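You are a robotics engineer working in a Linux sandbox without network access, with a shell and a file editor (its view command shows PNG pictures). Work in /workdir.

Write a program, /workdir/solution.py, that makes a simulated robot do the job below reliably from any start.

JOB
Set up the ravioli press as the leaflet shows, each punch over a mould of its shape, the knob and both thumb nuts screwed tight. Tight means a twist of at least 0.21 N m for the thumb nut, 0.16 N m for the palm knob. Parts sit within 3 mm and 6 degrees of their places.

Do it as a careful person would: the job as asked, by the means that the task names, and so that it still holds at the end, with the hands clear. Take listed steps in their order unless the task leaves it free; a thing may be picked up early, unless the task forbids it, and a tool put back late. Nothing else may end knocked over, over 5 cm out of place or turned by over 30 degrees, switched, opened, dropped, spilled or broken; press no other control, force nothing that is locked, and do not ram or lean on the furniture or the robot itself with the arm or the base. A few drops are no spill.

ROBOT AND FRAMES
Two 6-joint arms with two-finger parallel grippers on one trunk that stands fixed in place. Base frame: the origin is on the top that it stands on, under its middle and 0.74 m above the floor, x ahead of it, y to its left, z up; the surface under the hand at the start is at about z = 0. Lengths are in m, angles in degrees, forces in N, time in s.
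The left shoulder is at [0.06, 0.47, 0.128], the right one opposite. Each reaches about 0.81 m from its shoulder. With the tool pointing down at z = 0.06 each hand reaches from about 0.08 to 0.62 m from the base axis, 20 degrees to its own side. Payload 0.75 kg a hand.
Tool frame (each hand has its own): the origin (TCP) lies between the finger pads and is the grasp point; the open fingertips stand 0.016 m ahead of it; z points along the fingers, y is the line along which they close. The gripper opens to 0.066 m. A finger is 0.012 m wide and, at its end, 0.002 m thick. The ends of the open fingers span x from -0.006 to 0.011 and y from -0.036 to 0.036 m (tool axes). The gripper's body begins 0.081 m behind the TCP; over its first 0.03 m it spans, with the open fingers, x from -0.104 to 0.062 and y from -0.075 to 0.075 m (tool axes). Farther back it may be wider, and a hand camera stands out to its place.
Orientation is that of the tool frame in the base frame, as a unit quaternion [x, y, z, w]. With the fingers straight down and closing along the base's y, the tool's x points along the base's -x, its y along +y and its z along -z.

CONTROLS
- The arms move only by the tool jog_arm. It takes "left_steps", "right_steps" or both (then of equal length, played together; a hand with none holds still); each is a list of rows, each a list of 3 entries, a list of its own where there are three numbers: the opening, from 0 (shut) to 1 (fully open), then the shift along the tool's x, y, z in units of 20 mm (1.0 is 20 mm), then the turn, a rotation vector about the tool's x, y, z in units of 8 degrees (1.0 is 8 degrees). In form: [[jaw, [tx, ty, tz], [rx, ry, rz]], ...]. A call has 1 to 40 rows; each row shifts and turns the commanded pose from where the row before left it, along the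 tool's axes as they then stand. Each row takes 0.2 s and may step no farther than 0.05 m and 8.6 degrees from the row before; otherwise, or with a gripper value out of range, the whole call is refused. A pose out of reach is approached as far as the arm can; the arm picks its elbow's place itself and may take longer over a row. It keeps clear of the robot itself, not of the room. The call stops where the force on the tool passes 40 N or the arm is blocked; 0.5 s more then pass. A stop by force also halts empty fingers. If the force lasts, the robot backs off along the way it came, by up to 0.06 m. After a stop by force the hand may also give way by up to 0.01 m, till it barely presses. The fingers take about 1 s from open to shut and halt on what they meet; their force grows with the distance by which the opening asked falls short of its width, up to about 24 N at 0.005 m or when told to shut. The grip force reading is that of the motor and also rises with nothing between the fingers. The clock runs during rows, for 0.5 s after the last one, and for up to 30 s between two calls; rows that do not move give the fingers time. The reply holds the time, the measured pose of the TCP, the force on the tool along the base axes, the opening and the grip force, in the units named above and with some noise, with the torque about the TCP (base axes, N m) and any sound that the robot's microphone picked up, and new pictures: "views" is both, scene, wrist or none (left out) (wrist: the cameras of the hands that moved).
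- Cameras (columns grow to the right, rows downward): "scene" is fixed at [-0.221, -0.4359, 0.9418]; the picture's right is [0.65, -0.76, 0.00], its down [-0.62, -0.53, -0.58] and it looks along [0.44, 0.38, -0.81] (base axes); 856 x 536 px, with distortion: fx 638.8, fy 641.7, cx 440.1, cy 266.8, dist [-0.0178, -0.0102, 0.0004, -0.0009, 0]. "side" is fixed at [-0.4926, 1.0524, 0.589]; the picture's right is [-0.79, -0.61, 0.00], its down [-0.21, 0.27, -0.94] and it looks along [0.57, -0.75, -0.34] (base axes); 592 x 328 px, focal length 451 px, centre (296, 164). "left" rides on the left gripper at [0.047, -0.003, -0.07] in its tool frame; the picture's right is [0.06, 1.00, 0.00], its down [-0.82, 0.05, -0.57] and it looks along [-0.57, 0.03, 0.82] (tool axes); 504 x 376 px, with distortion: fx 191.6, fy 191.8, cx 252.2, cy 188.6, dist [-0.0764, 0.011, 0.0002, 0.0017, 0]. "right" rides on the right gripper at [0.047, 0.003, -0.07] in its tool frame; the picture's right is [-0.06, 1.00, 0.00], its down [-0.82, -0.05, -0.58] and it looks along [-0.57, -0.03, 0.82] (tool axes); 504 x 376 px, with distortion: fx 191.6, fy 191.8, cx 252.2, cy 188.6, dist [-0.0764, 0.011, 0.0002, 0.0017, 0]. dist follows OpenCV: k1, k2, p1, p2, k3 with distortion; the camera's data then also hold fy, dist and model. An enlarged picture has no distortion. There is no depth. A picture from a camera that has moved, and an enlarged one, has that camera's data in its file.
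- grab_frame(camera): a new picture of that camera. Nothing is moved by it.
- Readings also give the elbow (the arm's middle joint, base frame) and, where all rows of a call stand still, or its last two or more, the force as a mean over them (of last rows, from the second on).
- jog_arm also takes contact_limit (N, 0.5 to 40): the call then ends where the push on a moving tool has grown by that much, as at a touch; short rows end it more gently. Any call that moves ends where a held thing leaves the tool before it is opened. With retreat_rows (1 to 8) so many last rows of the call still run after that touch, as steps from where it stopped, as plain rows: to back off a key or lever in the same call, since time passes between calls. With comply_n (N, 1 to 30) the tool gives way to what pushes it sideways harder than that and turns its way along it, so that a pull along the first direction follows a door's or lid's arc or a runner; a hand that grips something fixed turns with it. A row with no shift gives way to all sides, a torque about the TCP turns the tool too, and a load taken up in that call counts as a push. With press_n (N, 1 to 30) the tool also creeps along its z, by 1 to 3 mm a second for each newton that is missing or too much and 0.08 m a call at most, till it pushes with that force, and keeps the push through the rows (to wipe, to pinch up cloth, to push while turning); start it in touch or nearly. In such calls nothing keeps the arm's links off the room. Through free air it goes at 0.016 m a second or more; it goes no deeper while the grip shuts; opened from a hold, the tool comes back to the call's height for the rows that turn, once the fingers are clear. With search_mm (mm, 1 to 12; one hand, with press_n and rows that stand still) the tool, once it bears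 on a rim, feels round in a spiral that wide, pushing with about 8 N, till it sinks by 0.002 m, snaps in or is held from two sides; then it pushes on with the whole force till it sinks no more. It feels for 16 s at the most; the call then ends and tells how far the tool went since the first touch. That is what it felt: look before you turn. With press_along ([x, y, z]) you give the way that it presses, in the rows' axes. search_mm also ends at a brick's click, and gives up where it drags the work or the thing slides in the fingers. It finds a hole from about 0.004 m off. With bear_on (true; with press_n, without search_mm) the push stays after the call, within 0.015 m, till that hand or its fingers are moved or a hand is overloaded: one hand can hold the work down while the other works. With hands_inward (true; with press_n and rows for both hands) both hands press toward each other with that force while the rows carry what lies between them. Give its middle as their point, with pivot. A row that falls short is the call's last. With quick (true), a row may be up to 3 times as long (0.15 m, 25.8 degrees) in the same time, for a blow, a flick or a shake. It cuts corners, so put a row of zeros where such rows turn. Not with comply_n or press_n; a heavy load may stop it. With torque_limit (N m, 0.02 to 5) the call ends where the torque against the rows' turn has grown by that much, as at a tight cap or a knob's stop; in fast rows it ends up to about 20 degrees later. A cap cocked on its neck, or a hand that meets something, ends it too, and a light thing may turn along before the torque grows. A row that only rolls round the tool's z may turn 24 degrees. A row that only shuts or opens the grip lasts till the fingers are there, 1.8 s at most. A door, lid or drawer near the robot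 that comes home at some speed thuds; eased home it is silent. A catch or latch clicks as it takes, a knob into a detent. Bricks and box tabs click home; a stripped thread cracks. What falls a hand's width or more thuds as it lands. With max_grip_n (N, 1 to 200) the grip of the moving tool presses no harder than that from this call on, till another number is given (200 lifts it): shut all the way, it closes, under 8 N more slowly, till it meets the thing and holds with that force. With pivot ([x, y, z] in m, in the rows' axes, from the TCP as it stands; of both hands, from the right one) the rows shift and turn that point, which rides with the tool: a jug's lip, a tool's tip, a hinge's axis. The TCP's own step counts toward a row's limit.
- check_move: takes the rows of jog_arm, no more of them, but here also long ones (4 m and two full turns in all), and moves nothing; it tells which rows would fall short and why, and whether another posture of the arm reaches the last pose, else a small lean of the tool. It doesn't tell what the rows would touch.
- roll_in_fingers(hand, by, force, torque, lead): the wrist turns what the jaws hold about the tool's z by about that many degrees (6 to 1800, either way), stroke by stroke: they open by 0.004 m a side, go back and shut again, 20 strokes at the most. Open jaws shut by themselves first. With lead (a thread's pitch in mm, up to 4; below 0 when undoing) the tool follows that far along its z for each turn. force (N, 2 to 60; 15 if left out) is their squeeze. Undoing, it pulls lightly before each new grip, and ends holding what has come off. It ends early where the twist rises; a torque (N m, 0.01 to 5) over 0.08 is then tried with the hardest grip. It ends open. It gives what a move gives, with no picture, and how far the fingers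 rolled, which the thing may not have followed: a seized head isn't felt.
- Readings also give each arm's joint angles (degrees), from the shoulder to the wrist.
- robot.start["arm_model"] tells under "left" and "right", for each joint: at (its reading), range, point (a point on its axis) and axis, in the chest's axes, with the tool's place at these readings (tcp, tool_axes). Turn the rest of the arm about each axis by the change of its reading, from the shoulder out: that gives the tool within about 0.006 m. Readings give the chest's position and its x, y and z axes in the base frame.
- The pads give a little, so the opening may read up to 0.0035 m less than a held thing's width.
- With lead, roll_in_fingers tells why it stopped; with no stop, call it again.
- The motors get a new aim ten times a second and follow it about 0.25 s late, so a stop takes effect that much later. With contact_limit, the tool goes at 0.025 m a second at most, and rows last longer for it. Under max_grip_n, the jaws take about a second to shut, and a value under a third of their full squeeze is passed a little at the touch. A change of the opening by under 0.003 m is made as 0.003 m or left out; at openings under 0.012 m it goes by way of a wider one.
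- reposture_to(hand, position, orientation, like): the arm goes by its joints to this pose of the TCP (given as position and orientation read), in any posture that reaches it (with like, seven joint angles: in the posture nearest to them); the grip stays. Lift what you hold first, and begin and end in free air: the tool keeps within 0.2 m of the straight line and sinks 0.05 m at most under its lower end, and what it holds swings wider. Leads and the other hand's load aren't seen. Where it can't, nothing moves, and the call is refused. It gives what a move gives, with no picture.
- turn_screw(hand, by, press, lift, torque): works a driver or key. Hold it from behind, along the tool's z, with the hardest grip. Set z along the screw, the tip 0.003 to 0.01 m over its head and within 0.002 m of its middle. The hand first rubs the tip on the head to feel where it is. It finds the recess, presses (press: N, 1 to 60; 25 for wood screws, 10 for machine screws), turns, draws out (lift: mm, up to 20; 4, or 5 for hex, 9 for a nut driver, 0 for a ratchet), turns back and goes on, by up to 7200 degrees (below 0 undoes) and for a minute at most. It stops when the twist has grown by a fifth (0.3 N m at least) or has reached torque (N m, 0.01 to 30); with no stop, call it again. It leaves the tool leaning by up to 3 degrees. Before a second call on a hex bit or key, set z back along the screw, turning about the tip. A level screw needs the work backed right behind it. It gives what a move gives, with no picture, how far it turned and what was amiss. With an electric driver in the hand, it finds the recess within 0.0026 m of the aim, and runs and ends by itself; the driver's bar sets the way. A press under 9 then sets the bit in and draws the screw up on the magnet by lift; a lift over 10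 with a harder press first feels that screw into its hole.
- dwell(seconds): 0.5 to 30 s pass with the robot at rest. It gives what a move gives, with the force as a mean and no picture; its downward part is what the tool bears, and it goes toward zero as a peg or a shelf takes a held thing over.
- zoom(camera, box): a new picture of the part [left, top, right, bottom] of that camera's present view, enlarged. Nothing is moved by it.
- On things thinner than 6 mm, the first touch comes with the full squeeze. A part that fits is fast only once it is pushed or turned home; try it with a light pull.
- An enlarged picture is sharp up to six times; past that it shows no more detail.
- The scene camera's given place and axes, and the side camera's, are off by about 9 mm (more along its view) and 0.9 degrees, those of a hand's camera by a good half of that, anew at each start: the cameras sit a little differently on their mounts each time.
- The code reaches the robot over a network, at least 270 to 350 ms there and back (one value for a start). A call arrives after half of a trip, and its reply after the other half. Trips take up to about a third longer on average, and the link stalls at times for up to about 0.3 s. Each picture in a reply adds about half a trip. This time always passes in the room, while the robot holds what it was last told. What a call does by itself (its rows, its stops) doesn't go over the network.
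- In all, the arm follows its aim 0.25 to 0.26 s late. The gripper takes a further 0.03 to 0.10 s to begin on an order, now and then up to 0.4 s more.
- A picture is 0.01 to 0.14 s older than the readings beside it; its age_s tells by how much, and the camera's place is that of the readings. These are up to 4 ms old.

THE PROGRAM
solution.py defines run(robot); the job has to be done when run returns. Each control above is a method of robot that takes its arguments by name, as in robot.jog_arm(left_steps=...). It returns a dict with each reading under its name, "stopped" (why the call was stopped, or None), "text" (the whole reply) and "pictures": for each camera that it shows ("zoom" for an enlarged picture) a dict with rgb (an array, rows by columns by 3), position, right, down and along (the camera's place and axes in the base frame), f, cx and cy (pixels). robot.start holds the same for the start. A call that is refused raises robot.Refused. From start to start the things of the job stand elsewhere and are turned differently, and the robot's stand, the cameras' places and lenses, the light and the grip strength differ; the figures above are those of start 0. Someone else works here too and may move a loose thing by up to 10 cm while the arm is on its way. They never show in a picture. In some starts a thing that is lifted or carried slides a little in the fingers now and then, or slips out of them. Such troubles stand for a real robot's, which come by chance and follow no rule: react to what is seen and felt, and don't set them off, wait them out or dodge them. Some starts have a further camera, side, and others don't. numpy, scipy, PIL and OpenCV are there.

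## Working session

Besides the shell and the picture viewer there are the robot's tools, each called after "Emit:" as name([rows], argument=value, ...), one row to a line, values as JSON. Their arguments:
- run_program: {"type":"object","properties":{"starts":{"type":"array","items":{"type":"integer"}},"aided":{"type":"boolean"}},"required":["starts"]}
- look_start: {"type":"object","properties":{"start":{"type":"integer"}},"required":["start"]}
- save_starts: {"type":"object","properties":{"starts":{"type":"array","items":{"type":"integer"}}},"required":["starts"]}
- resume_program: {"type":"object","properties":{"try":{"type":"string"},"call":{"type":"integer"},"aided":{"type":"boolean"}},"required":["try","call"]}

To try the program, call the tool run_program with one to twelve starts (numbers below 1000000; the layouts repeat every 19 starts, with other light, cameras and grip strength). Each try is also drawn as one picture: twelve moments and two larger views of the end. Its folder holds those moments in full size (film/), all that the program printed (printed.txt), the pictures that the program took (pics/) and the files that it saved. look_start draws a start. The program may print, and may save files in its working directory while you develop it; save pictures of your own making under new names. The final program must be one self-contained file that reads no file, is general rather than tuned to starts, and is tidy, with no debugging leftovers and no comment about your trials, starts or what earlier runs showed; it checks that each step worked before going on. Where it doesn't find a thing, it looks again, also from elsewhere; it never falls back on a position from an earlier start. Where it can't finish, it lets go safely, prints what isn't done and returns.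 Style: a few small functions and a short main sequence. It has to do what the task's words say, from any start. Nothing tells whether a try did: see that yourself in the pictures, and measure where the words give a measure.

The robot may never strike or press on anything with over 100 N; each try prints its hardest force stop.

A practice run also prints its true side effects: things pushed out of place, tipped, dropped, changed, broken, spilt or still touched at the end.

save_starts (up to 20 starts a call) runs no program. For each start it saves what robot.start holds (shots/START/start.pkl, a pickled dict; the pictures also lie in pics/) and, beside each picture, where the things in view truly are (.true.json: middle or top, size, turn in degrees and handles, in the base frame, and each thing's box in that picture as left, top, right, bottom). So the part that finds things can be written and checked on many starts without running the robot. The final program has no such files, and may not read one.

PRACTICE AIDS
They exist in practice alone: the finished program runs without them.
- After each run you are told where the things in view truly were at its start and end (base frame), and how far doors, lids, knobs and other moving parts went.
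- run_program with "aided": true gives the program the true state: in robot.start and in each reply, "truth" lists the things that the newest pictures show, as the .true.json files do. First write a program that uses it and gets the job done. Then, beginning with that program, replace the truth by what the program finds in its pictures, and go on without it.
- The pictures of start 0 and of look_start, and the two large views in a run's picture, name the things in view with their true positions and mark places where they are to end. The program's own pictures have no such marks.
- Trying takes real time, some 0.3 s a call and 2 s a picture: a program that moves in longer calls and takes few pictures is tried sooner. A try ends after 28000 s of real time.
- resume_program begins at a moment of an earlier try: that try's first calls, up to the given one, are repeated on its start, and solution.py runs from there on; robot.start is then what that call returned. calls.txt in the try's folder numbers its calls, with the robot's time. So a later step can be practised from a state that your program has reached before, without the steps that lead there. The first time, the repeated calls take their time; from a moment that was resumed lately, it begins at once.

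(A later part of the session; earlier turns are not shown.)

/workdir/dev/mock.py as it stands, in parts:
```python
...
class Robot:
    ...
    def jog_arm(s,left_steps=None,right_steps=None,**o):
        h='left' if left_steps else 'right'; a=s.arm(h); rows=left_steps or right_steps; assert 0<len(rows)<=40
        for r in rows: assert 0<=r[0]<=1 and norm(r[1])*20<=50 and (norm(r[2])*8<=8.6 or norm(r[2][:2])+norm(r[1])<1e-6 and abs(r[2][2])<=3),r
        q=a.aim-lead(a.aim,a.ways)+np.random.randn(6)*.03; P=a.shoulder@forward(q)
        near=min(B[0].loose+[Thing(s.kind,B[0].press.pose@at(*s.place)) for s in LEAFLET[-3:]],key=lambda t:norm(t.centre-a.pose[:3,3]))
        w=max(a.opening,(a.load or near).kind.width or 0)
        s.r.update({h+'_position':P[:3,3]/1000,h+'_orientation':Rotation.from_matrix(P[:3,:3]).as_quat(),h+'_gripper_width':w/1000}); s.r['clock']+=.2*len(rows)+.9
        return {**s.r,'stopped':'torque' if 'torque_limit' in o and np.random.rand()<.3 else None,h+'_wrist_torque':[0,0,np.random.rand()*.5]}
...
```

```bash
cd /workdir && cat src/p6*.py src/p7*.py
```

```text
# ---------------------------------------------------------------- picking and placing

# grip: the tool's pose in the part's frame; part and goal: where the part is and is to be.
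Plan = namedtuple('Plan', 'cost arm grip part goal')
LEANS = range(-36, 37, 4)


def twins(thing):
    """All poses in which a thing looks as it does now."""
    return [Thing(thing.kind, thing.pose @ turn(z=yaw), thing.score)
            for yaw in range(0, 360, thing.kind.symmetry or 15)]


def grips(kind, leans=LEANS, skew=0):
    """Grips across a part, as poses of the tool in its frame."""
    yaws = {'carrier': (90, 270), 'top plate': range(0, 180, 15)}.get(kind.name, [0, 180][:1 + (leans[-1] > 45)])
    return [at(z=kind.pinch) @ turn(z=yaw + skew) @ turn(y=lean) @ DOWN @ at(*-PINCH)
            for yaw in yaws for lean in leans]


def end_grips(kind):
    """Grips on both ends of a fallen part."""
    fallen = lying(kind, 0, 0, 0, kind.tilts[1])
    return [inv(fallen.pose) @ at(z=max(7, fallen.centre[2] - 6)) @ turn(z=yaw) @ turn(y=lean) @ DOWN @ at(*-PINCH)
            for yaw in (90, 270) for lean in LEANS]


def span(kind, grip):
    """How thick a part is between the fingers, which may hold it by its ends or corners."""
    if abs(grip[2, 1]) > .7:
        return max(block.levels[-1] for block in kind.blocks) + 2
    return (kind.width - 4) * (abs(grip[:2, 1]).sum() if kind.symmetry == 90 else 1) + 4


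def strain(arm, pose, rise):
    """How awkward it is for an arm to come down to a pose."""
    ease = min(arm.ease(pose), arm.ease(at(z=rise) @ pose)) if pose[2, 2] < -.45 else 0
    if ease <= 0:
        return np.inf
    failures = sum(norm((pose - misgrip) * (40, 40, 40, 1)) < 20 for misgrip in arm.misgrips)
    return (((180 - tilt_of(pose)) / 14) ** 2 + 3 * max(0, 1 - ease / 14) ** 2
            + (arm.joints_for(pose)[5] / 120) ** 2 + 8 * failures)


def easiest(arm, grip, things, obstacles, spread, rise):
    """Of several poses of a part, the one where a grip has most room and least strain, and its cost."""
    kind = things[0].kind
    best, width = (np.inf, None), span(kind, grip) + spread
    unusual = 2 * (abs(span(kind, grip) - kind.width) > 1)
    costs = [(strain(arm, thing.pose @ grip, rise) + unusual, thing) for thing in things]
    for cost, thing in sorted(costs, key=lambda pair: pair[0]):
        if cost < best[0]:
            points = apply(grip, hand_points(width))
            room = np.min([gaps(apply(at(z=z) @ thing.pose, points), obstacles) for z in (0, 15, 30)], axis=0)
            room[-len(PALM):] -= 6
            cost += .75 * (np.maximum(0, 1 - room / 8) ** 2).sum()
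            if room.min() > 0 and cost < best[0] and arm.clears_foot(thing.pose @ grip, width):
                best = cost, thing
    return best


def plan(bench, part, holds, goals, rise):
    """The best way for one hand to take a part to one of the goals, coming in from `rise` above."""
    best = Plan(np.inf, None, None, None, None)
    for grip, arm in product(sorted(holds, key=lambda grip: grip[2, 2]), bench.arms):
        placing, goal = easiest(arm, grip, goals, bench.others(part), 9, rise)
        if placing < best.cost:
            picking, twin = easiest(arm, grip, twins(part), bench.others(part), 16, 25)
            if placing + picking < best.cost:
                best = Plan(placing + picking, arm, grip, twin, goal)
    return best if best.arm else None


def free_places(bench, part, tilt=0):
    """The ways to lay a part at the roomiest spot that both hands reach from straight above."""
    spots, others = np.mgrid[150:281:10, -70:71:10, 10:11].reshape(3, -1).T, bench.others(part)
    room = np.min([thing.distance(spots) for thing in others], axis=0)
    x, y, _ = spots[np.argmax(np.minimum(room, 75) - norm(spots - (230, 0, 10), axis=1) / 20)]
    places = [lying(part.kind, x, y, yaw, tilt) for yaw in range(0, 360, 30)]
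    room = np.array([min(place.distance(thing.points).min() for thing in others) for place in places])
    return [place for place, free in zip(places, room >= min(8, room.max())) if free]


def measure(bench, arm, part):
    """Takes a close look at a loose part."""
    view = arm.look(part.points, 30)
    seen = scrutinise(view, part, [], bench.others(part))
    dbg.draw(view, [seen], 'measure'); dbg.log('  measure', seen.score, view.n, seen.centre - part.centre, tilt_of(seen.pose))  #D
    if seen.score < .33 or norm(seen.centre - part.centre) > (20 if seen.score > SURE else 10):
        raise Setback('it was not where it had been')
    return seen


def nearest_twin(thing, pose):
    """The same thing, with its frame turned about its axis to lie as near to a pose as its shape allows."""
    between = inv(thing.pose) @ pose
    yaw = np.degrees(np.arctan2(between[1, 0] - between[0, 1], between[0, 0] + between[1, 1]))
    step = thing.kind.symmetry
    return Thing(thing.kind, thing.pose @ turn(z=round(yaw / step) * step if step else yaw), thing.score)


def pick(bench, part, way):
    arm = way.arm
    arm.opening = OPEN
    arm.misgrips.append(way.part.pose @ way.grip)
    bench.travel(arm, at(z=35) @ way.part.pose @ way.grip)
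    seen = nearest_twin(measure(bench, arm, part), way.part.pose)
    if norm(twist_of(inv(way.part.pose) @ seen.pose)[:3]) > 15:
        raise Setback('it did not lie as it had seemed to')
    pose, width = seen.pose @ way.grip, span(part.kind, way.grip)
    arm.opening = min(OPEN, width + 16)
    arm.settle(at(z=seen.bounds[1, 2] - apply(pose, PINCH)[2] + 12) @ pose, 2)
    if arm.sink(at(z=5) @ pose, PINCH) > 4:
        raise Setback('something is in the way of the fingers')
    arm.settle(pose, .8)
    arm.grip(0)
    dbg.log('  grip', arm.width, twist_of(inv(pose) @ arm.pose))  #D
    if not -5.5 < arm.width - width < 2:
        raise Setback('the fingers did not close on it squarely')
    arm.misgrips.pop()
    bench.loose.remove(part)
    held = seen.moved(inv(arm.pose))
    arm.load, arm.source = held.moved(at(y=-held.centre[1])), seen
    arm.rise(35)


def check_load(arm):
    """Measures how the part sits in the fingers, where it may have slid or swung."""
    expected, pivot = arm.load.moved(arm.pose), arm.pose @ at(*PINCH)
    view = arm.look(expected.points, 25)
    starts = [expected.moved(pivot @ turn(y=swing) @ inv(pivot) @ at(z=-slide))
              for swing, slide in product((0, -6, 6, -13, 13), (0, 3, 6, 9))]
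    seen = max((fit(view, start, (3, 3, 3, 3, 3, 3), (10, 7, 5, 3, 2, 2)) for start in starts),
               key=lambda thing: thing.score - norm(twist_of(inv(expected.pose) @ thing.pose)) / 150)
    dbg.draw(view, [seen], 'load'); dbg.log('  load', view.n, seen.score, twist_of(inv(expected.pose) @ seen.pose), arm.width)  #D
    if seen.score < .22:
        raise Setback('it no longer sits in the fingers as it did')
    arm.load = seen.moved(inv(arm.pose))


def drift(bench, arm):
    """How the press lies shifted as this hand, in its present posture, sees it."""
    view = arm.look([arm.pose[:3, 3]], 200).without([arm.load.moved(arm.pose)])
    blocks = PRESS.blocks + [block.shifted(*step.place) for step in bench.built for block in step.kind.blocks]
    seen = fit(view, Thing(PRESS._replace(blocks=blocks), bench.press.pose), (.1, .1, .1, 1, 1, 1), (5, 4, 3, 2, 2))
    dbg.draw(view, [seen], 'drift'); dbg.log('  drift', view.n, seen.score, twist_of(at(*-arm.pose[:3, 3]) @ seen.pose @ inv(bench.press.pose) @ at(*arm.pose[:3, 3])))  #D
    return seen.pose @ inv(bench.press.pose)


def let_go(arm):
    arm.load = None
    arm.grip(arm.width + 9)
    arm.rise(20)
    arm.opening = OPEN
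    arm.rise(20)


def lower(bench, arm, goal, depth):
    """Brings the held part to the goal; the last `depth` of the way it slides in a hole or on a post."""
    bench.travel(arm, at(z=depth + 27) @ goal.pose @ inv(arm.load.pose))
    for attempt in range(6):
        if arm.load.kind is not SPRING and tilt_of(goal.pose) < 30:
            check_load(arm)
        due = nearest_twin(goal.moved(drift(bench, arm)) if depth else goal, arm.pose @ arm.load.pose)
        aside = turn(z=137 * attempt)[:2, 0] * .8 * max(0, attempt - 1) ** .5
        pose, foot = at(*aside) @ due.pose @ inv(arm.load.pose), arm.load.pose[:3, 3]
        if arm.ease(at(z=depth + 9) @ pose) < -1:
            raise Setback('it has swung too far in the fingers')
        arm.settle(at(z=depth + 9) @ pose, 2.5, foot)
        arm.settle(at(z=depth + 3) @ pose, .7 if depth else 1.5, foot)
        if arm.sink(pose, foot) < 3:
            return
        arm.rise(max(5, pose[2, 3] + depth + 15 - arm.pose[2, 3]))
    raise Setback('it did not go in')


def put_aside(bench, part):
    """The best way to take a part to the bench's middle, upright if that is not too hard."""
    kind, fallen, ways = part.kind, tilt_of(part.pose) > 30, []
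    if fallen:
        holds = grips(kind, range(-180, 180, 10)) + end_grips(kind)
    else:
        holds = grips(kind) + grips(kind, skew=45) * (kind.symmetry == 90)
    for tilt in kind.tilts[:1 + fallen]:
        way = plan(bench, part, holds, free_places(bench, part, tilt), 20)
        ways += [way._replace(cost=way.cost + 28 * (tilt > 0))] if way else []
    return min(ways, key=lambda way: way.cost, default=None)


def choose(bench, parts, seat, depth, bearable):
    """One of the parts, the way to take it, and whether that leads only to the bench's middle."""
    for part in sorted(parts, key=lambda thing: tilt_of(thing.pose) / 90 - thing.score):
        way = tilt_of(part.pose) < 30 and plan(bench, part, grips(part.kind), twins(seat), depth + 28)
        dbg.log('plan', part.kind.name, part.centre, tilt_of(part.pose), way and (way.cost, way.arm.hand, round(180 - tilt_of(way.grip))))  #D
        relay = None if way and way.cost < bearable else put_aside(bench, part)
        if relay or way:
            return part, relay or way, bool(relay)
    raise Setback('no hand can get at it' if parts else 'it was not found')


def set_down(bench, way):
    """Lays the held part on the bench."""
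    lower(bench, way.arm, way.goal, 0)
    bench.loose.append(way.arm.load.moved(way.arm.pose))
    let_go(way.arm)


def fetch(bench, seat, depth):
    """Picks up a part for a seat, by way of the bench's middle if it must be gripped anew."""
    parts = [thing for thing in bench.loose if thing.kind is seat.kind]
    for bearable in (16, np.inf, np.inf, np.inf):
        part, way, aside = choose(bench, parts, seat, depth, bearable)
        if aside: dbg.log('relay', way.goal.centre, tilt_of(way.goal.pose), way.cost, way.arm.hand, 180 - tilt_of(way.grip))  #D
        pick(bench, part, way)
        if not aside:
            return way
        set_down(bench, way)
        parts = bench.loose[-1:]
    raise Setback('it could not be set upright')
# ---------------------------------------------------------------- the job

@dataclass(eq=False)
class Step:
    kind: Kind
    place: tuple  # where the part ends on the press
    drop: float  # how far above that it is let go
    depth: float  # how far it has slid in by then
    proud: float = 0  # how much higher it may then seem to sit
    tight: float = 0  # its twist in N m


LEAFLET = [*[Step(ROUND_MOULD, (x, y, 12), 4, 6) for x, y in ROUND_ROW],
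           *[Step(SQUARE_MOULD, (x, y, 12), 4, 6) for x, y in SQUARE_ROW],
           *[Step(SPRING, (x, y, 22), 8, 92, proud=6) for x, y in POSTS],
           Step(CARRIER, (0, 0, 72), 0, 44),
           *[Step(ROUND_PUNCH, (x, y, 56), 9, 17) for x, y in ROUND_ROW],
           *[Step(SQUARE_PUNCH, (x, y, 56), 9, 17) for x, y in SQUARE_ROW],
           Step(PLATE, (0, 0, 94), 0, 22),
           *[Step(NUT, (x, y, 99), 9, 8, proud=8, tight=.21) for x, y in POSTS],
           Step(KNOB, (0, 0, 118), 7, 7, proud=8, tight=.16)]
WRIST_FRICTION, TORQUE_NOISE = .12, .1  # N m: by how much the wrist's torque may read too high


def inspect(bench, view, seat):
    """How a picture shows a part at or just over its seat."""
    seen = max((fit(view, seat.moved(at(z=z)), (tilt, tilt, 4, 2, 2, 4), behind=bench.others(seat))
                for z, tilt in product((0, -3, 4, 8), (.3, 4))),
               key=lambda thing: thing.score - (norm(thing.centre - seat.centre) + tilt_of(thing.pose)) / 100)
    dbg.draw(view, [seen], 'seat'); dbg.log('SEAT', view.n, seat.kind.name, seen.score, twist_of(inv(seat.pose) @ seen.pose), agreement(view, votes_for(view, seat.kind.colour), seen))  #D
    return rated(view, votes_for(view, seat.kind.colour), seen)


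def sits(part, seat, proud=0):
    """Whether a part is in its seat, or at most `proud` over it."""
    off = twist_of(inv(seat.pose) @ part.pose)
    return part.score > .35 and norm(off[:2]) < 5 + proud and norm(off[3:5]) < 3.5 and abs(off[5]) < 3 + proud


def run_down(arm, opening):
    """One long stroke. Tells whether it met resistance."""
    met = False
    try:
        arm.roll(300, 60, torque_limit=.16)
    except Setback:
        met = True
    dbg.log('STROKE', met, arm.joints[5], arm.torque, arm.width, arm.pose[:3, 3])  #D
    arm.grip(opening)
    if met:  # only now has the wrist come to rest at its aim
        arm.aim = np.r_[arm.aim[:5], arm.joints[5]]
    return met


def draw_up(arm, opening, tight):
    """A short stroke in small steps. Tells whether the twist has passed `tight` beyond doubt."""
    excess = 0
    for _ in range(13):
        arm.roll(2)
        dbg.log('DRAW', arm.joints[5], arm.aim[5], arm.torque, arm.width, arm.pose[:3, 3])  #D
        excess += max(0, arm.torque - WRIST_FRICTION - tight)
        if excess > TORQUE_NOISE:
            break
    arm.grip(opening)
    return excess > TORQUE_NOISE


def screw(bench, seat, tight):
    """Turns a nut or the knob down its thread, stroke by stroke, until it is tight."""
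    arm, hold, opening = bench.nearer(seat.centre), max(22.5, seat.kind.pinch + 2), seat.kind.width + 16
    start, above = (arm.upright(apply(seat.pose, (0, 0, hold + z)), (0, 0, 0), 150) for z in (0, 45))
    bench.travel(arm, above)
    arm.settle(above, 3)
    for _ in range(18):
        arm.settle(start, 1.3, (0, 0, 0))
        dbg.draw(arm.look(seat.points, 25), [], 'roll')  #D
        arm.grip(0)
        if arm.width < seat.kind.width - 8:
            raise Setback('it is no longer on its thread')
        if run_down(arm, opening):
            arm.roll(arm.joints_for(start)[5] - arm.aim[5])
            arm.settle(start, 1.3, (0, 0, 0))
            arm.grip(0)
            if draw_up(arm, opening, tight):
                break
        arm.roll(arm.joints_for(start)[5] - arm.aim[5])
    else:
        raise Setback('it did not come tight')
    arm.opening = OPEN
    arm.nudge(above)
    if not sits(inspect(bench, arm.look(seat.points, 25), seat), seat):
        raise Setback('it is tight but not down')


def put_in(bench, step):
    seat = bench.seat(step)
    way = fetch(bench, seat.moved(at(z=step.drop)), step.depth)
    lower(bench, way.arm, way.goal, step.depth)
    let_go(way.arm)
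    if not sits(inspect(bench, way.arm.look(seat.points, 25), seat), seat, step.proud):
        raise Setback('it does not sit in its place')
    bench.built[step] = seat


def free_hands(bench):
    """Sets down what a hand still holds, however it hangs in the fingers, and opens them."""
    for arm in bench.arms:
        arm.bias = np.zeros(6)
        if arm.load and arm.width > 2:
            grip = inv(arm.load.pose)
            goal = easiest(arm, grip, free_places(bench, arm.load), bench.others(), 9, 30)[1] or arm.source
            bench.travel(arm, at(z=30) @ goal.pose @ grip)
            arm.sink(goal.pose @ grip, arm.load.pose[:3, 3])
        if arm.opening < OPEN:
            let_go(arm)


def review(bench, steps, yaw=0):
    """Looks whether these steps' parts are in their seats, from a second and third side if need be."""
    for step in steps:
        seat = bench.seat(step)
        bench.built.pop(step, None)
        for side in (70, -70, 0):
            seen = inspect(bench, bench.view(seat.centre, 130 + seat.radius, 25 + seat.radius, yaw + side), seat)
            if sits(seen, seat, step.proud):
                bench.built[step] = seat
                break
        else:
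            bench.note([seen], .5)


def recover(bench, step, count):
    """Takes stock after a setback."""
    free_hands(bench)
    bench.loose, shift = [], 12 * (count % 5) * (-1) ** count
    review(bench, dict.fromkeys([step] + bench.uncovered()), shift)
    survey(bench, shift)


def is_shut_off(bench, part):
    """Whether a part beside the press will be hard to get at when its turn comes."""
    later, turn_number = copy(bench), max(n for n, step in enumerate(LEAFLET) if step.kind is part.kind)
    later.built = {step: bench.seat(step) for step in LEAFLET[:turn_number]}
    then, now = put_aside(later, part), put_aside(bench, part)
    dbg.log('ahead', part.kind.name, part.centre, then and then.cost, now and now.cost)  #D
    return now and (not then or then.cost > now.cost + 5)


def make_way(bench, step):
    """Takes away loose parts that lie on the press, or where the carrier would shut them off."""
    for part in [thing for thing in bench.loose if thing.kind.pinch]:
        gap = bench.press.distance((*part.centre[:2], 15))
        if gap < 0 or step.kind is CARRIER and gap < 70 and is_shut_off(bench, part):
            way = put_aside(bench, part)
            if not way:
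                raise Setback(f'no hand can take the {part.kind.name} off the press')
            dbg.log('relay', way.goal.centre, tilt_of(way.goal.pose), way.cost, way.arm.hand, 180 - tilt_of(way.grip), part.kind.name, part.centre, tilt_of(part.pose))  #D
            pick(bench, part, way)
            set_down(bench, way)


def do_step(bench, step):
    make_way(bench, step)
    if step.kind in COVERS:
        review(bench, bench.uncovered())
        if bench.undone()[0] is not step:
            raise Setback('a part under it is out of its seat')
    if step not in bench.built:
        put_in(bench, step)
    if step.tight:
        screw(bench, bench.built[step], step.tight)
        bench.tightened.add(step)


def assemble(bench):
    setbacks, failed = [], None
    setbacks, failed = dbg.pending(LEAFLET)  #D
    while bench.undone():
        step = bench.undone()[0]
        try:
            if failed:
                recover(bench, failed, len(setbacks))
            else:
                dbg.save(bench, setbacks, None)  #D
                do_step(bench, step)
            failed = None
        except Setback as setback:
            print(f'{step.kind.name}: {setback}')
            setbacks, failed = setbacks + [step], step
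            dbg.log('SETBACK', step.kind.name, setback); dbg.save(bench, setbacks, failed)  #D
            if setbacks.count(step) > 7:
                raise


def run(robot):
    robot = dbg.Spy(robot)  #D
    bench = Bench(robot, LEAFLET)
    try:
        dbg.resume(bench, globals())  #D
        find_press(bench)
        survey(bench)
        assemble(bench)
        print('The press is set up.')
    except (Setback, robot.Refused) as trouble:
        print(f'Stopped, as {trouble}. Not done:', ', '.join(step.kind.name for step in bench.undone()))
    with suppress(Setback, robot.Refused):
        free_hands(bench)
    for arm in bench.arms:
        with suppress(Setback, robot.Refused):
            bench.park(arm)
    dbg.save(bench, [], None)  #D
```

```bash
cd /workdir && cat dev/pop.py dev/dbg.py dev/st.py dev/top.py dev/sm.py dev/build.py dev/ed.py; ls runs | tail -20
```

```text
import os, time
class Enough(Exception): pass
_do = do_step
def do_step(bench, step):
    if LEAFLET.index(step) >= 12: raise Enough
    _do(bench, step)
def upto(bench, failed=None):
    dbg.PEND[:] = [], failed
    with suppress(Enough): assemble(bench)
def popped(robot, bench):
    r = robot.grab_frame(camera='scene'); T = r['truth']
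    T = T if isinstance(T, list) else T.get('things', T)
    P = [apply(inv(bench.press.pose), np.array(t['centre']) * 1000) for t in T if t['name'] == 'round punch']
    ok = [p for p in P if abs(p[2] - 75) < 3]
    return [p.round() for p in P] if len(ok) < len(P) or dbg.log('CYC', len(P)) else None
def run(robot):
    robot = dbg.Spy(robot); bench = Bench(robot, LEAFLET)
    mode = {152: 'dwell', 154: 'drop', 155: 'gentle', 169: 'drop'}[int(os.getcwd().split('start')[1])]
    find_press(bench); survey(bench); upto(bench)
    t0, n, fresh = time.time(), 0, True
    while time.time() - t0 < 2700:
        try:
            if mode == 'dwell':
                if fresh: [bench.park(a) for a in bench.arms]
                for _ in range(3): robot.dwell(seconds=30)
            else:
                seat = bench.built[LEAFLET[10]]
                if fresh:
                    way = plan(bench, seat, grips(seat.kind), twins(seat), 30); arm = way.arm; pose = at(z=2) @ way.part.pose @ way.grip
                    arm.opening = 47; bench.travel(arm, at(z=30) @ pose); arm.settle(at(z=14) @ pose, 1.5)
                arm.settle(pose, 1.5); arm.grip(0)
                arm.nudge(at(z=9) @ pose)
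                if mode == 'gentle': arm.sink(at(z=1) @ pose, PINCH)
                arm.grip(47); arm.rise(45)
            fresh = False; n += 1
            if mode == 'dwell': p = popped(robot, bench)
            else:
                T = robot.grab_frame(camera=arm.hand)['truth']
                P = [apply(inv(bench.press.pose), np.array(t['centre']) * 1000).round() for t in T if t['name'] == 'round punch']
                dbg.log('CYC', n, P)
                p = P if any(abs(q[2] - 75) > 3 for q in P) or not P else None
            if p:
                print(mode, 'pop after', n, p); dbg.log('POP', n, p)
                upto(bench, 10); fresh = True
        except Setback as s:
            print('setback', s); upto(bench, 10); fresh = True
    print(mode, 'cycles', n)
import pickle, cv2, numpy as np, os, time
np.set_printoptions(suppress=True,linewidth=200,precision=2)
SKIP=[0]; RESUMED=[]; N=[0]; T0=time.time(); CALLS=[0]; ON=[True]; LAST={}
def fmt(a):
    if isinstance(a,(float,np.floating)): return '%.2f'%a
    return str(a)
def log(*a):
    if ON[0]: open('log.txt','a').write('[%d %ds] '%(CALLS[0],time.time()-T0)+' '.join(fmt(x) for x in a)+'\n')
def keep(view):
    N[0]+=1; view.n=N[0]
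    if ON[0]:
        os.makedirs('v',exist_ok=True); pickle.dump(view.args,open('v/%03d.pkl'%N[0],'wb'))
def draw(view,things,tag='',save=True):
    im=view.rgb[:,:,::-1].astype(np.uint8).copy()
    cs,_=cv2.findContours((view.blind>0).astype(np.uint8),cv2.RETR_LIST,cv2.CHAIN_APPROX_SIMPLE); cv2.drawContours(im,cs,-1,(255,0,255),1)
    for t in things:
        P,_=t.edges(view.eye)
        U=view.project(P)
        for p in U:
            if abs(p).max()<5000: cv2.circle(im,tuple(((p-.5)*16).astype(int).tolist()),9,(0,255,0),-1,cv2.LINE_AA,4)
        p=np.clip(U.mean(0),10,(420,360)).astype(int); cv2.putText(im,''.join(w[:2] for w in t.kind.name.split())+' %.2f'%t.score,tuple(p.tolist()),0,.45,(255,255,0),1)
    if save and ON[0]:
        os.makedirs('d',exist_ok=True); cv2.imwrite('d/%03d_%s.jpg'%(view.n,tag),im)
    return im
KNOWN=set(['stopped','text','clock','chest position','chest axes','pictures','truth']+[h+'_'+k for h in('left','right') for k in('position','orientation','ft_force','wrist_torque','gripper_width','gripper_force','joint angles','elbow')])
class Spy:
    def __init__(s,r):
        s.r=r; s.start=r.start; s.Refused=r.Refused; cv2.setNumThreads(1)
        if s.start.get('clock',1)!=0: s.start={**pickle.load(open('/workdir/shots/0/start.pkl','rb')),'clock':1}
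    def __getattr__(s,k):
        f=getattr(s.r,k)
        def g(**a):
            CALLS[0]+=1; r=f(**a); LAST.update(r)
            if r.get('stopped') or k!='check_move' and any(w in r['text'] for w in ('reach','measured one','sound','heard','thud','crack')): log('!!',k,r.get('stopped'),'|',' '.join(l for l in r['text'].splitlines() if not l.startswith(('left_','right_','chest','clock')))[:400])
            new=[x for x in r if x not in KNOWN and 'allow a turn' not in x and 'times; it has' not in x and 'mean force' not in x and 'stops so far' not in x]
            if new and k!='check_move': log('!!NEW',k,{x:r[x] for x in new})
            return r
        return g
def raw(arm,n):
    if ON[0]: open('raw.txt','a').write(' '.join('%.3f'%x for x in [CALLS[0],arm.side,n,*arm.aim,*arm.joints,arm.width,*arm.reply[arm.hand+'_ft_force']])+'\n')
PEND=[[],None]
def save(bench,setbacks,failed):
    clock=LAST.get('clock'); pk=lambda L:[(t.kind.name,t.pose,t.score) for t in L]; ix=lambda L:[bench.steps.index(s) for s in L]
    os.makedirs('s',exist_ok=True)
    pickle.dump(dict(run=os.getcwd(),clock=clock,calls=CALLS[0],n=N[0],press=bench.press.pose,loose=pk(bench.loose),built=ix(bench.built),tightened=ix(bench.tightened),setbacks=ix(setbacks),failed=failed and bench.steps.index(failed),
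        arms=[{k:(v if k not in('load','source') else v and pk([v])) for k,v in a.__dict__.items() if k not in('robot','reply')} for a in bench.arms]),open('s/%d.pkl'%CALLS[0],'wb'))
    if not failed: log('SAVED',CALLS[0],clock,ix(bench.undone()+bench.steps[-1:])[0]+(not bench.undone()))
def restore(bench,G,f):
    d=pickle.load(open(f,'rb')); K={k.name:k for k in G.values() if isinstance(k,G['Kind'])}; un=lambda L:[G['Thing'](K[n],p,s) for n,p,s in L]; S=bench.steps
    if 'done' in d: d.update(built=range(d['done']),tightened=range(16,d['done']),setbacks=[d['done']]*bool(d.get('attempt')),failed=d['done'] if d.get('attempt') else None)
    bench.press=G['Thing'](K['press'],d['press']); bench.fixed=G['fixtures'](bench.press); bench.loose=un(d['loose'])
    bench.built={S[i]:bench.seat(S[i]) for i in d['built']}; bench.tightened={S[i] for i in d['tightened']}
    for a,x in zip(bench.arms,d['arms']):
        a.__dict__.update(x); a.load=a.load and un(a.load)[0]; a.source=a.source and un(a.source)[0]
    PEND[:]=d['setbacks'][-1:],d['failed']; CALLS[0]=d['calls']; N[0]=d['n']
def pending(S): return [S[i] for i in PEND[0]],None if PEND[1] is None else S[PEND[1]]
def resume(bench,G):
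    if bench.arms[0].robot.start.get('clock',1)==0: return None
    RESUMED.append(1)
    return restore(bench,G,open('/workdir/dev/resume.txt').read().strip())

def safe(f):
    def g(*a,**k):
        try: return f(*a,**k)
        except Exception as e: log('!!DBG',f.__name__,repr(e))
    return g
save,draw,raw,keep=map(safe,(save,draw,raw,keep))
"""offline bench from a saved state"""
from off import *
class Robot:
    class Refused(Exception): pass
    start=pickle.load(open('/workdir/shots/0/start.pkl','rb'))
    def check_move(s,**o): return {'text':'every row is in reach'}
def state(f):
    b=Bench(Robot(),LEAFLET); dbg.restore(b,vars(full),f); return b
from st import *
def top(b,c,half=130,extra=()):
    k=250/half; im=np.full((500,500,3),255,np.uint8); px=lambda P:(np.c_[-(P[:,1]-c[1]),-(P[:,0]-c[0])]*k+250).astype(np.int32)
    for t in b.others():
        for h in t.hulls: cv2.polylines(im,[cv2.convexHull(px(h))],True,(0,0,200) if t in b.loose else (120,120,120),1,cv2.LINE_AA)
        if t in b.loose: cv2.putText(im,t.kind.name+' %.0f'%tilt_of(t.pose),tuple(px(t.centre[None])[0].tolist()),0,.4,(0,0,0))
    for P in extra:
        for p in px(P): cv2.circle(im,tuple(p.tolist()),1,(0,150,0),-1)
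    return im
"""python dev/sm.py run [from to] : summary, or the log between two calls"""
import sys,re
run=sys.argv[1]; L=open(run+'/log.txt').read().replace('np.float64','').splitlines()
def sq(l): return re.sub(r'\s+',' ',re.sub(r'(\d\.\d\d)\d+',r'\1',re.sub(r'^\[(\d+) \d+s\]',r'\1',l))).replace('[ ','[')
def one(l): return re.sub(r'\[[^\]]*\]',lambda m:re.sub(r'-?\d+\.\d*',lambda n:'%.1f'%float(n[0]),m[0]),sq(l))
if len(sys.argv)>3:
    pat=sys.argv[4] if len(sys.argv)>4 else 'settle|found'
    for l in L:
        if int(sys.argv[2])<=int(l[1:].split()[0])<=int(sys.argv[3]) and not re.search(pat,l): print(one(l)[:330 if '!!' in l else 150])
else:
    out=''
    for l in L:
        w=sq(l).split()
        if w[1]=='SAVED': out+=f'\n#{w[4]}@{w[0]}'
        elif w[1]=='plan': out+=' plan('+(re.sub(r"[(),']",'',' '.join(w[-3:])).replace('ight','').replace('eft','') if w[-1] not in('None','False') else '-')+')'
        elif w[1]=='relay': out+=' RELAY'
        elif w[1]=='measure': out+=' m'+w[2][1:]
        elif w[1]=='load': out+=' l'+w[3][1:]
        elif w[1]=='SEAT': out+=' S'+(lambda v:'%.2f/%.2f t%.0f xy%.1f z%.1f'%(v[0],v[7],(v[1]**2+v[2]**2)**.5,(v[4]**2+v[5]**2)**.5,v[6]))([float(x) for x in re.findall(r'-?[\d.]+(?:e[-+]\d+)?',re.search(r'[\d.]+ \[.*',sq(l))[0])]).replace('0.','.')
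        elif w[1]=='SETBACK': out+=f' **{w[0]}:'+' '.join(w[2:])[:60]+'**'
    print(run,out,'\nend',L[-1][:14])
import glob,sys,re
src='\n\n'.join(open(f).read() for f in sorted(glob.glob('/workdir/src/p*.py')))
open('/workdir/dev/full.py','w').write(src)
if len(sys.argv)>1 and sys.argv[1]=='final':
    src=''.join(l for l in src.splitlines(True) if not l.rstrip().endswith('#D'))
elif len(sys.argv)>1: src+='\n\n'+open(sys.argv[1]).read()
open('/workdir/solution.py','w').write(src); compile(src,'s','exec'); print(len(src.splitlines()),'lines')
import symtable,builtins
top=symtable.symtable(src,'s','exec'); known={s.get_name() for s in top.get_symbols() if s.is_assigned() or s.is_imported()}|set(dir(builtins)); used=set()
def walk(t):
    for s in t.get_symbols():
        if s.is_global() and s.is_referenced():
            used.add(s.get_name())
            if s.get_name() not in known: print('UNDEFINED',t.get_name(),s.get_name())
    for c in t.get_children(): walk(c)
walk(top)
if sys.argv[1:]==['final']: print('unused',known-used-set(dir(builtins)))
def sub(f,a,b,n=1):
    import glob
    f=glob.glob('/workdir/src/p%d*'%f)[0] if isinstance(f,int) else f
    s=open(f).read(); assert s.count(a)>=1,(f,a); assert n==0 or s.count(a)==1,('multi',f,a); open(f,'w').write(s.replace(a,b))
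def put(f,name,text):
    """replace a top-level def or a method by name"""
    import glob,re
    f=glob.glob('/workdir/src/p%d*'%f)[0]; L=open(f).read().split('\n')
    i=[k for k,l in enumerate(L) if re.match(r'\s*def %s\('%name,l)]; assert len(i)==1,(name,i); i=i[0]
    ind=len(L[i])-len(L[i].lstrip()); j=i+1
    while j<len(L) and (not L[j].strip() or len(L[j])-len(L[j].lstrip())>ind): j+=1
    if text:
        while not L[j-1].strip(): j-=1
    open(f,'w').write('\n'.join(L[:i]+(text.strip('\n').split('\n') if text else [])+L[j:]))
023_start117
023_start118
023_start122
023_start125
023_start130
023_start131
024_start143
024_start144
024_start145
024_start146
024_start147
024_start148
024_start149
024_start151
025_start0
026_start0
027_start152
027_start154
027_start155
027_start169
```

```bash
cd /workdir && for r in 155 169; do echo == $r; grep -E "POP|CYC|SETBACK" runs/027_start$r/log.txt | cut -c1-170; done
```

```text
== 155
[176 181s] SETBACK round mould stopped in row 8 (right hand): the held thing left the tool; the commanded pose is now the measured one
[272 274s] SETBACK round mould stopped in row 8 (right hand): the held thing left the tool; the commanded pose is now the measured one
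[749 790s] CYC 1 [array([22., 61., 75.]), array([20., -0., 75.]), array([ 21., -63.,  75.])]
[757 805s] CYC 2 [array([23., 63., 75.]), array([22.,  1., 75.]), array([ 19., -59.,  91.])]
[757 805s] POP 2 [array([23., 63., 75.]), array([22.,  1., 75.]), array([ 19., -59.,  91.])]
[883 945s] SETBACK round punch it has swung too far in the fingers
[1016 1073s] CYC 3 [array([22., 62., 75.]), array([21., -1., 75.]), array([ 21., -62.,  75.])]
[1024 1085s] CYC 4 [array([23., 62., 75.]), array([21., -0., 75.]), array([ 21., -62.,  75.])]
[1032 1103s] CYC 5 [array([23., 62., 75.]), array([22., -0., 75.]), array([ 21., -62.,  75.])]
[1042 1115s] CYC 6 [array([22., 63., 75.]), array([21.,  1., 75.]), array([ 21., -61.,  75.])]
[1053 1136s] CYC 7 [array([23., 62., 75.]), array([22., -0., 75.]), array([ 22., -62.,  75.])]
[1065 1156s] CYC 8 [array([21., 62., 75.]), array([ 96., -26.,  16.]), array([  8., -88.,  99.])]
[1065 1156s] POP 8 [array([21., 62., 75.]), array([ 96., -26.,  16.]), array([  8., -88.,  99.])]
[1274 1405s] SETBACK round punch it was not found
[1429 1575s] CYC 9 [array([21., 62., 75.]), array([ 21., -63.,  75.]), array([21., -0., 75.])]
[1437 1586s] CYC 10 [array([21., 62., 75.]), array([ 21., -62.,  75.]), array([21., -0., 75.])]
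[1446 1604s] CYC 11 [array([21., 63., 75.]), array([ 21., -62.,  75.]), array([20.,  1., 75.])]
[1454 1626s] CYC 12 [array([22., 62., 79.]), array([ 21., -63.,  76.]), array([21., -0., 81.])]
[1454 1626s] POP 12 [array([22., 62., 79.]), array([ 21., -63.,  76.]), array([21., -0., 81.])]
[1637 1847s] CYC 13 [array([22., 62., 75.]), array([ 20., -62.,  75.]), array([20.,  1., 75.])]
[1646 1862s] CYC 14 [array([22., 62., 75.]), array([ 20., -62.,  75.]), array([20., -0., 75.])]
[1656 1891s] CYC 15 [array([21., 63., 77.]), array([ 20., -62.,  75.]), array([37., -2., 97.])]
[1656 1891s] POP 15 [array([21., 63., 77.]), array([ 20., -62.,  75.]), array([37., -2., 97.])]
[1759 2000s] SETBACK round punch it was not found
[1856 2097s] SETBACK round punch it was not found
[1947 2196s] SETBACK round punch it was not found
[2078 2337s] SETBACK round punch it was not where it had been
[2200 2496s] SETBACK round punch it was not where it had been
[2297 2607s] SETBACK round punch it was not found
[2383 2704s] SETBACK round punch it was not found
[2497 2834s] SETBACK round punch it was not found
[2594 2935s] SETBACK round punch it was not found
[2684 3024s] SETBACK round punch it was not found
[2807 3148s] SETBACK round punch it was not where it had been
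[3050 3409s] CYC 16 [array([21., 62., 75.]), array([ 21., -61.,  75.]), array([20.,  1., 75.])]
[3059 3428s] CYC 17 [array([22., 62., 75.]), array([ 21., -62.,  75.]), array([20., -1., 75.])]
[3068 3447s] CYC 18 [array([21., 63., 75.]), array([ 21., -62.,  75.]), array([20., -0., 75.])]
[3076 3461s] CYC 19 [array([22., 62., 75.]), array([ 21., -62.,  75.]), array([21., -0., 75.])]
[3086 3480s] CYC 20 [array([21., 62., 75.]), array([ 21., -61.,  75.]), array([20., -0., 75.])]
== 169
[301 283s] SETBACK square mould stopped in row 5 (right hand): the held thing left the tool; the commanded pose is now the measured one
[728 784s] CYC 1 [array([31.,  4., 82.]), array([31., 66., 83.]), array([ 32., -58.,  84.])]
[728 784s] POP 1 [array([31.,  4., 82.]), array([31., 66., 83.]), array([ 32., -58.,  84.])]
[842 911s] SETBACK round punch no hand can get at it
[922 982s] SETBACK round punch it was not where it had been
[1031 1095s] SETBACK round punch no hand can get at it
[1113 1162s] SETBACK round punch it was not where it had been
[1221 1286s] SETBACK round punch no hand can get at it
[1330 1405s] SETBACK round punch no hand can get at it
[1437 1516s] SETBACK round punch no hand can get at it
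[1539 1630s] SETBACK round punch no hand can get at it
[1639 1743s] SETBACK round punch no hand can get at it
[1720 1818s] SETBACK round punch it was not where it had been
[1827 1936s] SETBACK round punch no hand can get at it
[1933 2047s] SETBACK round punch no hand can get at it
[2043 2172s] SETBACK round punch no hand can get at it
[2156 2295s] SETBACK round punch no hand can get at it
[2265 2412s] SETBACK round punch no hand can get at it
[2347 2494s] SETBACK round punch it was not where it had been
```

```bash
cd /workdir && ls runs/027_start169 | head -20; sed -n 715,732p runs/027_start169/calls.txt | cut -c1-150; python dev/sm.py runs/027_start169 | head -20; python dev/sm.py runs/027_start169 700 850 'settle|travel|sink'; ls out | grep -i leaf
```

```text
calls.txt
d
film
film.png
log.txt
pics
printed.txt
raw.txt
s
solution.py
v
715 1173.9 s jog_arm
716 1176.1 s jog_arm
717 1176.5 s zoom
718 1178.0 s check_move
719 1178.3 s check_move
720 1181.4 s jog_arm
721 1183.2 s jog_arm
722 1185.1 s jog_arm
723 1186.9 s jog_arm
724 1188.3 s jog_arm
725 1190.2 s jog_arm
726 1191.6 s jog_arm
727 1194.3 s jog_arm
728 1194.6 s grab_frame
729 1196.2 s jog_arm
730 1198.5 s jog_arm
731 1200.8 s jog_arm
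732 1201.2 s check_move
runs/027_start169 
#0@100 plan(6.86 r 0) m.86 l.91 S.92/.90 t0 xy.6 z-.4
#1@138 plan(7.67 r 8) m.91 l.97 S.90/.89 t0 xy.9 z-1.0
#2@164 plan(11.96 r 20) m.92 l.94 S.91/.82 t0 xy.2 z-.6
#3@204 plan(6.98 r 0) m.90 l.94 S.93/.91 t1 xy.6 z-.3
#4@235 plan(-) RELAY m.89 l.28 **301:square mould stopped in row 5 (right hand): the held thing l** S.34/.00 t0 xy.2 z-3.9 S.50/.00 t1 xy1.4 z-2.7 S.40/.00 t0 xy.5 z-3.4 S.88/.98 t1 xy.8 z-.8 S.88/.94 t1 xy.9 z-.8 S.93/.95 t0 xy.4 z-.8 S.85/.97 t0 xy.8 z-.8
#4@392 plan(6.86 r 0) m.90 l.87 S.92/.91 t1 xy.3 z-.4
#5@418 plan(7.67 l 4) m.90 l.96 S.87/.94 t1 xy.2 z-.1
#6@449 plan(4.40 r 20) m.51 S.63/.74 t0 xy.1 z-3.0
#7@487 plan(4.21 l 20) m.38 S.64/.62 t0 xy.8 z4.0
#8@526 S.91/.95 t1 xy.7 z-.8 S.91/.96 t0 xy1.3 z-.8 S.90/.89 t0 xy.2 z-.4 S.84/.98 t0 xy.8 z-.8 S.84/.98 t0 xy.4 z-.7 S.85/.84 t0 xy.9 z-.3 S.69/.47 t0 xy.2 z.0 S.72/.65 t0 xy1.5 z.0 plan(2.99 l 12) m.85 l.81 S.91/.63 t0 xy.3 z.7
#9@602 plan(0.19 r 0) m.95 l.81 S.98/.95 t0 xy.4 z-.4
#10@642 plan(2.10 r 12) m.83 l.68 S1.00/.87 t0 xy.7 z-.2
#11@682 plan(7.51 r 24) m.82 l.61 S.97/.75 t0 xy.3 z-.8
#12@717 S1.00/.93 t0 xy.9 z-.5 S.05/.00 t0 xy.8 z-.3 S.13/-.02 t3 xy.9 z-3.1 S.10/-.00 t2 xy1.1 z1.7 S1.00/.98 t2 xy.8 z-.5
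#9@842 plan(-) **842:round punch no hand can get at it** S.09/.00 t0 xy.3 z-3.1 S.13/-.04 t0 xy2.9 z-4.0 S.10/.00 t0 xy2.6 z1.0 S.98/.92 t0 xy.9 z-.4 S1.00/.98 t3 xy1.5 z-.4
#9@915 plan(0.31 r 0) m.20 **922:round punch it was not where it had been** S.00/.00 t0 xy.1 z-.1 S.13/-.02 t0 xy3.2 z-4.6 S.00/.00 t0 xy.4 z-.5 S.98/.95 t0 xy.7 z-.4 S.93/.97 t0 xy.6 z-.0
#9@1031 plan(-) **1031:round punch no hand can get at it** S.02/.00 t0 xy.7 z-.3 S.12/-.04 t0 xy2.8 z-2.4 S.15/-.02 t0 xy2.9 z-3.4 S.98/.88 t0 xy1.0 z-.4 S.97/.96 t0 xy.6 z.0
#9@1106 plan(1.67 r 4) m.37 **1113:round punch it was not where it had been** S.02/.00 t0 xy.4 z.2 S.15/-.01 t0 xy2.8 z-2.6 S.05/.00 t0 xy.9 z.4 S.95/.98 t0 xy1.3 z-.3 S1.00/.98 t1 xy.7 z-.0
#9@1221 plan(-) **1221:round punch no hand can get at it** S.02/.00 t0 xy.1 z-.1 S.13/-.03 t0 xy2.9 z-4.6 S.10/-.00 t2 xy1.1 z1.7 S.98/.93 t0 xy1.1 z-.4 S1.00/.98 t1 xy.3 z-.1
717 SEAT 109 round punch 0.97 [-0.0 -0.0 -0.2 0.2 -0.2 -0.8] 0.75
717 SAVED 717 1176.10 12
728 !!NEW grab_frame {'taken': ''}
728 CYC 1 [array([31.0, 4.0, 82.0]), array([31.0, 66.0, 83.0]), array([32.0, -58.0, 84.0])]
728 POP 1 [array([31.0, 4.0, 82.0]), array([31.0, 66.0, 83.0]), array([32.0, -58.0, 84.0])]
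729 !! jog_arm None | right joints allow a turn about the tool's z of: [130.0, -210.0] heard: thud
729 !!NEW jog_arm {'heard': 'thud'}
730 !! jog_arm None | right joints allow a turn about the tool's z of: [130.0, -210.0] heard: thud
730 !!NEW jog_arm {'heard': 'thud'}
734 SEAT 110 round punch 1.00 [-0.0 -0.0 -0.0 -0.9 -0.2 -0.5] 0.93
737 SEAT 111 round punch 0.05 [-0.0 0.0 0.0 0.6 0.5 -0.3] 0.00
740 SEAT 112 round punch 0.13 [-0.2 3.5 -0.0 0.9 0.2 -3.1 ] -0.02
743 SEAT 113 round punch 0.10 [-1.5 1.8 -0.0 0.9 0.6 1.7] -0.00
748 SEAT 114 round punch 1.00 [0.3 -1.9 0.5 0.5 0.6 -0.5] 0.98
809 SEARCH 131 round punch [473.0 -89.0 19.0] t179 0.49; round punch [473.0 -89.0 19.0] t177 0.49;
814 SEARCH 132 round punch [419.0 194.0 27.0] t73 0.35; round punch [422.0 197.0 19.0] t0 0.07;
817 SEARCH 133 round punch [413.0 396.0 19.0] t0 0.31; round punch [412.0 392.0 20.0] t73 0.18;
822 SEARCH 134 round punch [483.0 -337.0 19.0] t0 0.30; round punch [480.0 -337.0 19.0] t1 0.16;
827 SEARCH 135 round punch [474.0 175.0 20.0] t74 0.30; round punch [481.0 183.0 27.0] t79 0.27;
832 SEARCH 136 round punch [439.0 -384.0 19.0] t0 0.29; round punch [439.0 -381.0 19.0] t1 0.17;
837 SEARCH 137 round punch [483.0 393.0 20.0] t74 0.28; round punch [477.0 389.0 27.0] t75 0.28;
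842 SEARCH 138 round punch [400.0 -229.0 19.0] t0 0.27; round punch [400.0 -259.0 20.0] t74 0.13;
842 found 115 tray [317.0 -557.0 12.0] t2 0.83; top plate [452.0 287.0 19.0] t1 0.91; square punch [648.0 -302.0 19.0] t1 0.88; square punch [416.0 -1
842 SAVED 842 1392.80 9
842 plan round punch [473.3 -88.8 19.3] 177.16 False
842 SETBACK round punch no hand can get at it
845 SEAT 139 round punch 0.09 [0.0 -0.0 -0.0 -0.1 -0.3 -3.1] 0.00
848 SEAT 140 round punch 0.13 [0.0 0.0 0.0 2.7 -1.0 -4.0] -0.04
```

```bash
cd /workdir && cat > dev/exp1.py <<'EOF'
import numpy as np
def show(r, tag):
    T = r.get('truth') or []
    s = ' '.join('%s(%.1f %.1f %.1f t%.0f)' % (t['name'][:1] + t['name'][-3:], *(np.array(t['centre']) * 1000), t.get('tilt', -1)) for t in T if t['name'] in ('round punch', 'punch carrier', 'carrier') or 'spring' in t['name'] or 'carrier' in t['name'])
    print(tag, r.get('clock'), s, r.get('heard', ''))
def run(robot):
    show(robot.start, 'start')
    r = robot.grab_frame(camera='scene'); show(r, 'f'); print([t['name'] for t in r['truth']], r['truth'][0])
    show(robot.jog_arm(right_steps=[[47/66, [0,0,0], [0,0,0]]] * 2), 'open')
    for i in range(6): show(robot.dwell(seconds=.5), 'd')
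    for i in range(6): show(robot.grab_frame(camera='scene'), 'f')
    show(robot.jog_arm(right_steps=[[47/66, [0,0,-.5], [0,0,0]]] * 5), 'up')
    for i in range(16): show(robot.grab_frame(camera='scene'), 'f')
EOF
cp dev/exp1.py solution.py
```

```text
(no output)
```

Emit:
resume_program(try="027_start169", call=725, aided=true)

```text
start 169: the program ran to its end; ended at 1214 s after 31 calls; force stops 0; side effects: none; picture: runs/028_start169/film.png
truly, at the start (base frame, m): round mould middle [0.479, -0.077, 0.01], turned -48.0 degrees; round punch middle [0.194, -0.299, 0.019], turned -177.0 degrees; round mould middle [0.132, -0.235, 0.01], turned -75.0 degrees; round punch middle [0.278, -0.297, 0.019], turned 57.0 degrees; round mould middle [0.246, -0.213, 0.01], turned -2.0 degrees; round punch middle [0.571, -0.316, 0.019], turned 71.0 degrees; square mould middle [0.106, 0.026, 0.01], turned -82.0 degrees; square punch middle [0.419, -0.165, 0.019], turned -78.0 degrees; square mould middle [0.179, -0.398, 0.01], turned 168.0 degrees; square punch middle [0.37, -0.361, 0.02], turned 1.0 degrees; square mould middle [0.245, -0.056, 0.01], turned 114.0 degrees; square punch middle [0.651, -0.298, 0.019], turned 62.0 degrees; punch carrier middle [0.167, 0.324, 0.011], turned -166.0 degrees; top plate middle [0.45, 0.291, 0.019], turned -87.0 degrees; coil spring middle [0.5, 0.013, 0.025], turned -178.0 degrees; coil spring middle [0.236, 0.146, 0.025], turned -48.0 degrees
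truly, at the end (base frame, m): round mould middle [0.411, 0.001, 0.022], turned -3.0 degrees; round punch middle [0.411, 0.0, 0.075], turned 125.0 degrees; round mould middle [0.411, 0.062, 0.022], turned -105.0 degrees; round punch middle [0.411, 0.062, 0.075], turned 39.0 degrees; round mould middle [0.411, -0.062, 0.022], turned -34.0 degrees; round punch middle [0.411, -0.062, 0.075], turned -150.0 degrees; square mould middle [0.349, 0.062, 0.022], turned 180.0 degrees; square punch middle [0.419, -0.165, 0.019], turned -78.0 degrees; square mould middle [0.349, 0.0, 0.022], turned 180.0 degrees; square punch middle [0.37, -0.361, 0.02], turned 1.0 degrees; square mould middle [0.349, -0.062, 0.022], turned -179.0 degrees; square punch middle [0.651, -0.298, 0.019], turned 62.0 degrees; punch carrier middle [0.38, 0.0, 0.083], turned -90.0 degrees; top plate middle [0.45, 0.291, 0.019], turned -87.0 degrees; coil spring middle [0.38, 0.113, 0.047], turned -163.0 degrees; coil spring middle [0.381, -0.113, 0.047], turned 19.0 degrees
(411.0 -62.0 75.0 t0) pier(380.0 0.0 83.0 t0) cing(380.0 113.0 47.0 t0) cing(381.0 -113.0 47.0 t0) 
f None rnch(411.0 0.0 75.0 t0) rnch(411.0 62.0 75.0 t0) rnch(411.0 -62.0 75.0 t0) pier(380.0 0.0 83.0 t0) cing(380.0 113.0 47.0 t0) cing(381.0 -113.0 47.0 t0) 
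f None rnch(411.0 0.0 75.0 t0) rnch(411.0 62.0 75.0 t0) rnch(411.0 -62.0 75.0 t0) pier(380.0 0.0 83.0 t0) cing(380.0 113.0 47.0 t0) cing(381.0 -113.0 47.0 t0) 
f None rnch(411.0 0.0 75.0 t0) rnch(411.0 62.0 75.0 t0) rnch(411.0 -62.0 75.0 t0) pier(380.0 0.0 83.0 t0) cing(380.0 113.0 47.0 t0) cing(381.0 -113.0 47.0 t0) 
f None rnch(411.0 0.0 75.0 t0) rnch(411.0 62.0 75.0 t0) rnch(411.0 -62.0 75.0 t0) pier(380.0 0.0 83.0 t0) cing(380.0 113.0 47.0 t0) cing(381.0 -113.0 47.0 t0) 
f None rnch(411.0 0.0 75.0 t0) rnch(411.0 62.0 75.0 t0) rnch(411.0 -62.0 75.0 t0) pier(380.0 0.0 83.0 t0) cing(380.0 113.0 47.0 t0) cing(381.0 -113.0 47.0 t0) 
f None rnch(411.0 0.0 75.0 t0) rnch(411.0 62.0 75.0 t0) rnch(411.0 -62.0 75.0 t0) pier(380.0 0.0 83.0 t0) cing(380.0 113.0 47.0 t0) cing(381.0 -113.0 47.0 t0) 
f None rnch(411.0 0.0 75.0 t0) rnch(411.0 62.0 75.0 t0) rnch(411.0 -62.0 75.0 t0) pier(380.0 0.0 83.0 t0) cing(380.0 113.0 47.0 t0) cing(381.0 -113.0 47.0 t0) 
f None rnch(411.0 0.0 75.0 t0) rnch(411.0 62.0 75.0 t0) rnch(411.0 -62.0 75.0 t0) pier(380.0 0.0 83.0 t0) cing(380.0 113.0 47.0 t0) cing(381.0 -113.0 47.0 t0) 
f None rnch(411.0 0.0 75.0 t0) rnch(411.0 62.0 75.0 t0) rnch(411.0 -62.0 75.0 t0) pier(380.0 0.0 83.0 t0) cing(380.0 113.0 47.0 t0) cing(381.0 -113.0 47.0 t0) 
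f None rnch(411.0 0.0 75.0 t0) rnch(411.0 62.0 75.0 t0) rnch(411.0 -62.0 75.0 t0) pier(380.0 0.0 83.0 t0) cing(380.0 113.0 47.0 t0) cing(381.0 -113.0 47.0 t0) 
f None rnch(411.0 0.0 75.0 t0) rnch(411.0 62.0 75.0 t0) rnch(411.0 -62.0 75.0 t0) pier(380.0 0.0 83.0 t0) cing(380.0 113.0 47.0 t0) cing(381.0 -113.0 47.0 t0) 
f None rnch(411.0 0.0 75.0 t0) rnch(411.0 62.0 75.0 t0) rnch(411.0 -62.0 75.0 t0) pier(380.0 0.0 83.0 t0) cing(380.0 113.0 47.0 t0) cing(381.0 -113.0 47.0 t0) 
f None rnch(411.0 0.0 75.0 t0) rnch(411.0 62.0 75.0 t0) rnch(411.0 -62.0 75.0 t0) pier(380.0 0.0 83.0 t0) cing(380.0 113.0 47.0 t0) cing(381.0 -113.0 47.0 t0) 
f None rnch(411.0 0.0 75.0 t0) rnch(411.0 62.0 75.0 t0) rnch(411.0 -62.0 75.0 t0) pier(380.0 0.0 83.0 t0) cing(380.0 113.0 47.0 t0) cing(381.0 -113.0 47.0 t0) 
f None rnch(411.0 0.0 75.0 t0) rnch(411.0 62.0 75.0 t0) rnch(411.0 -62.0 75.0 t0) pier(380.0 0.0 83.0 t0) cing(380.0 113.0 47.0 t0) cing(381.0 -113.0 47.0 t0)
```

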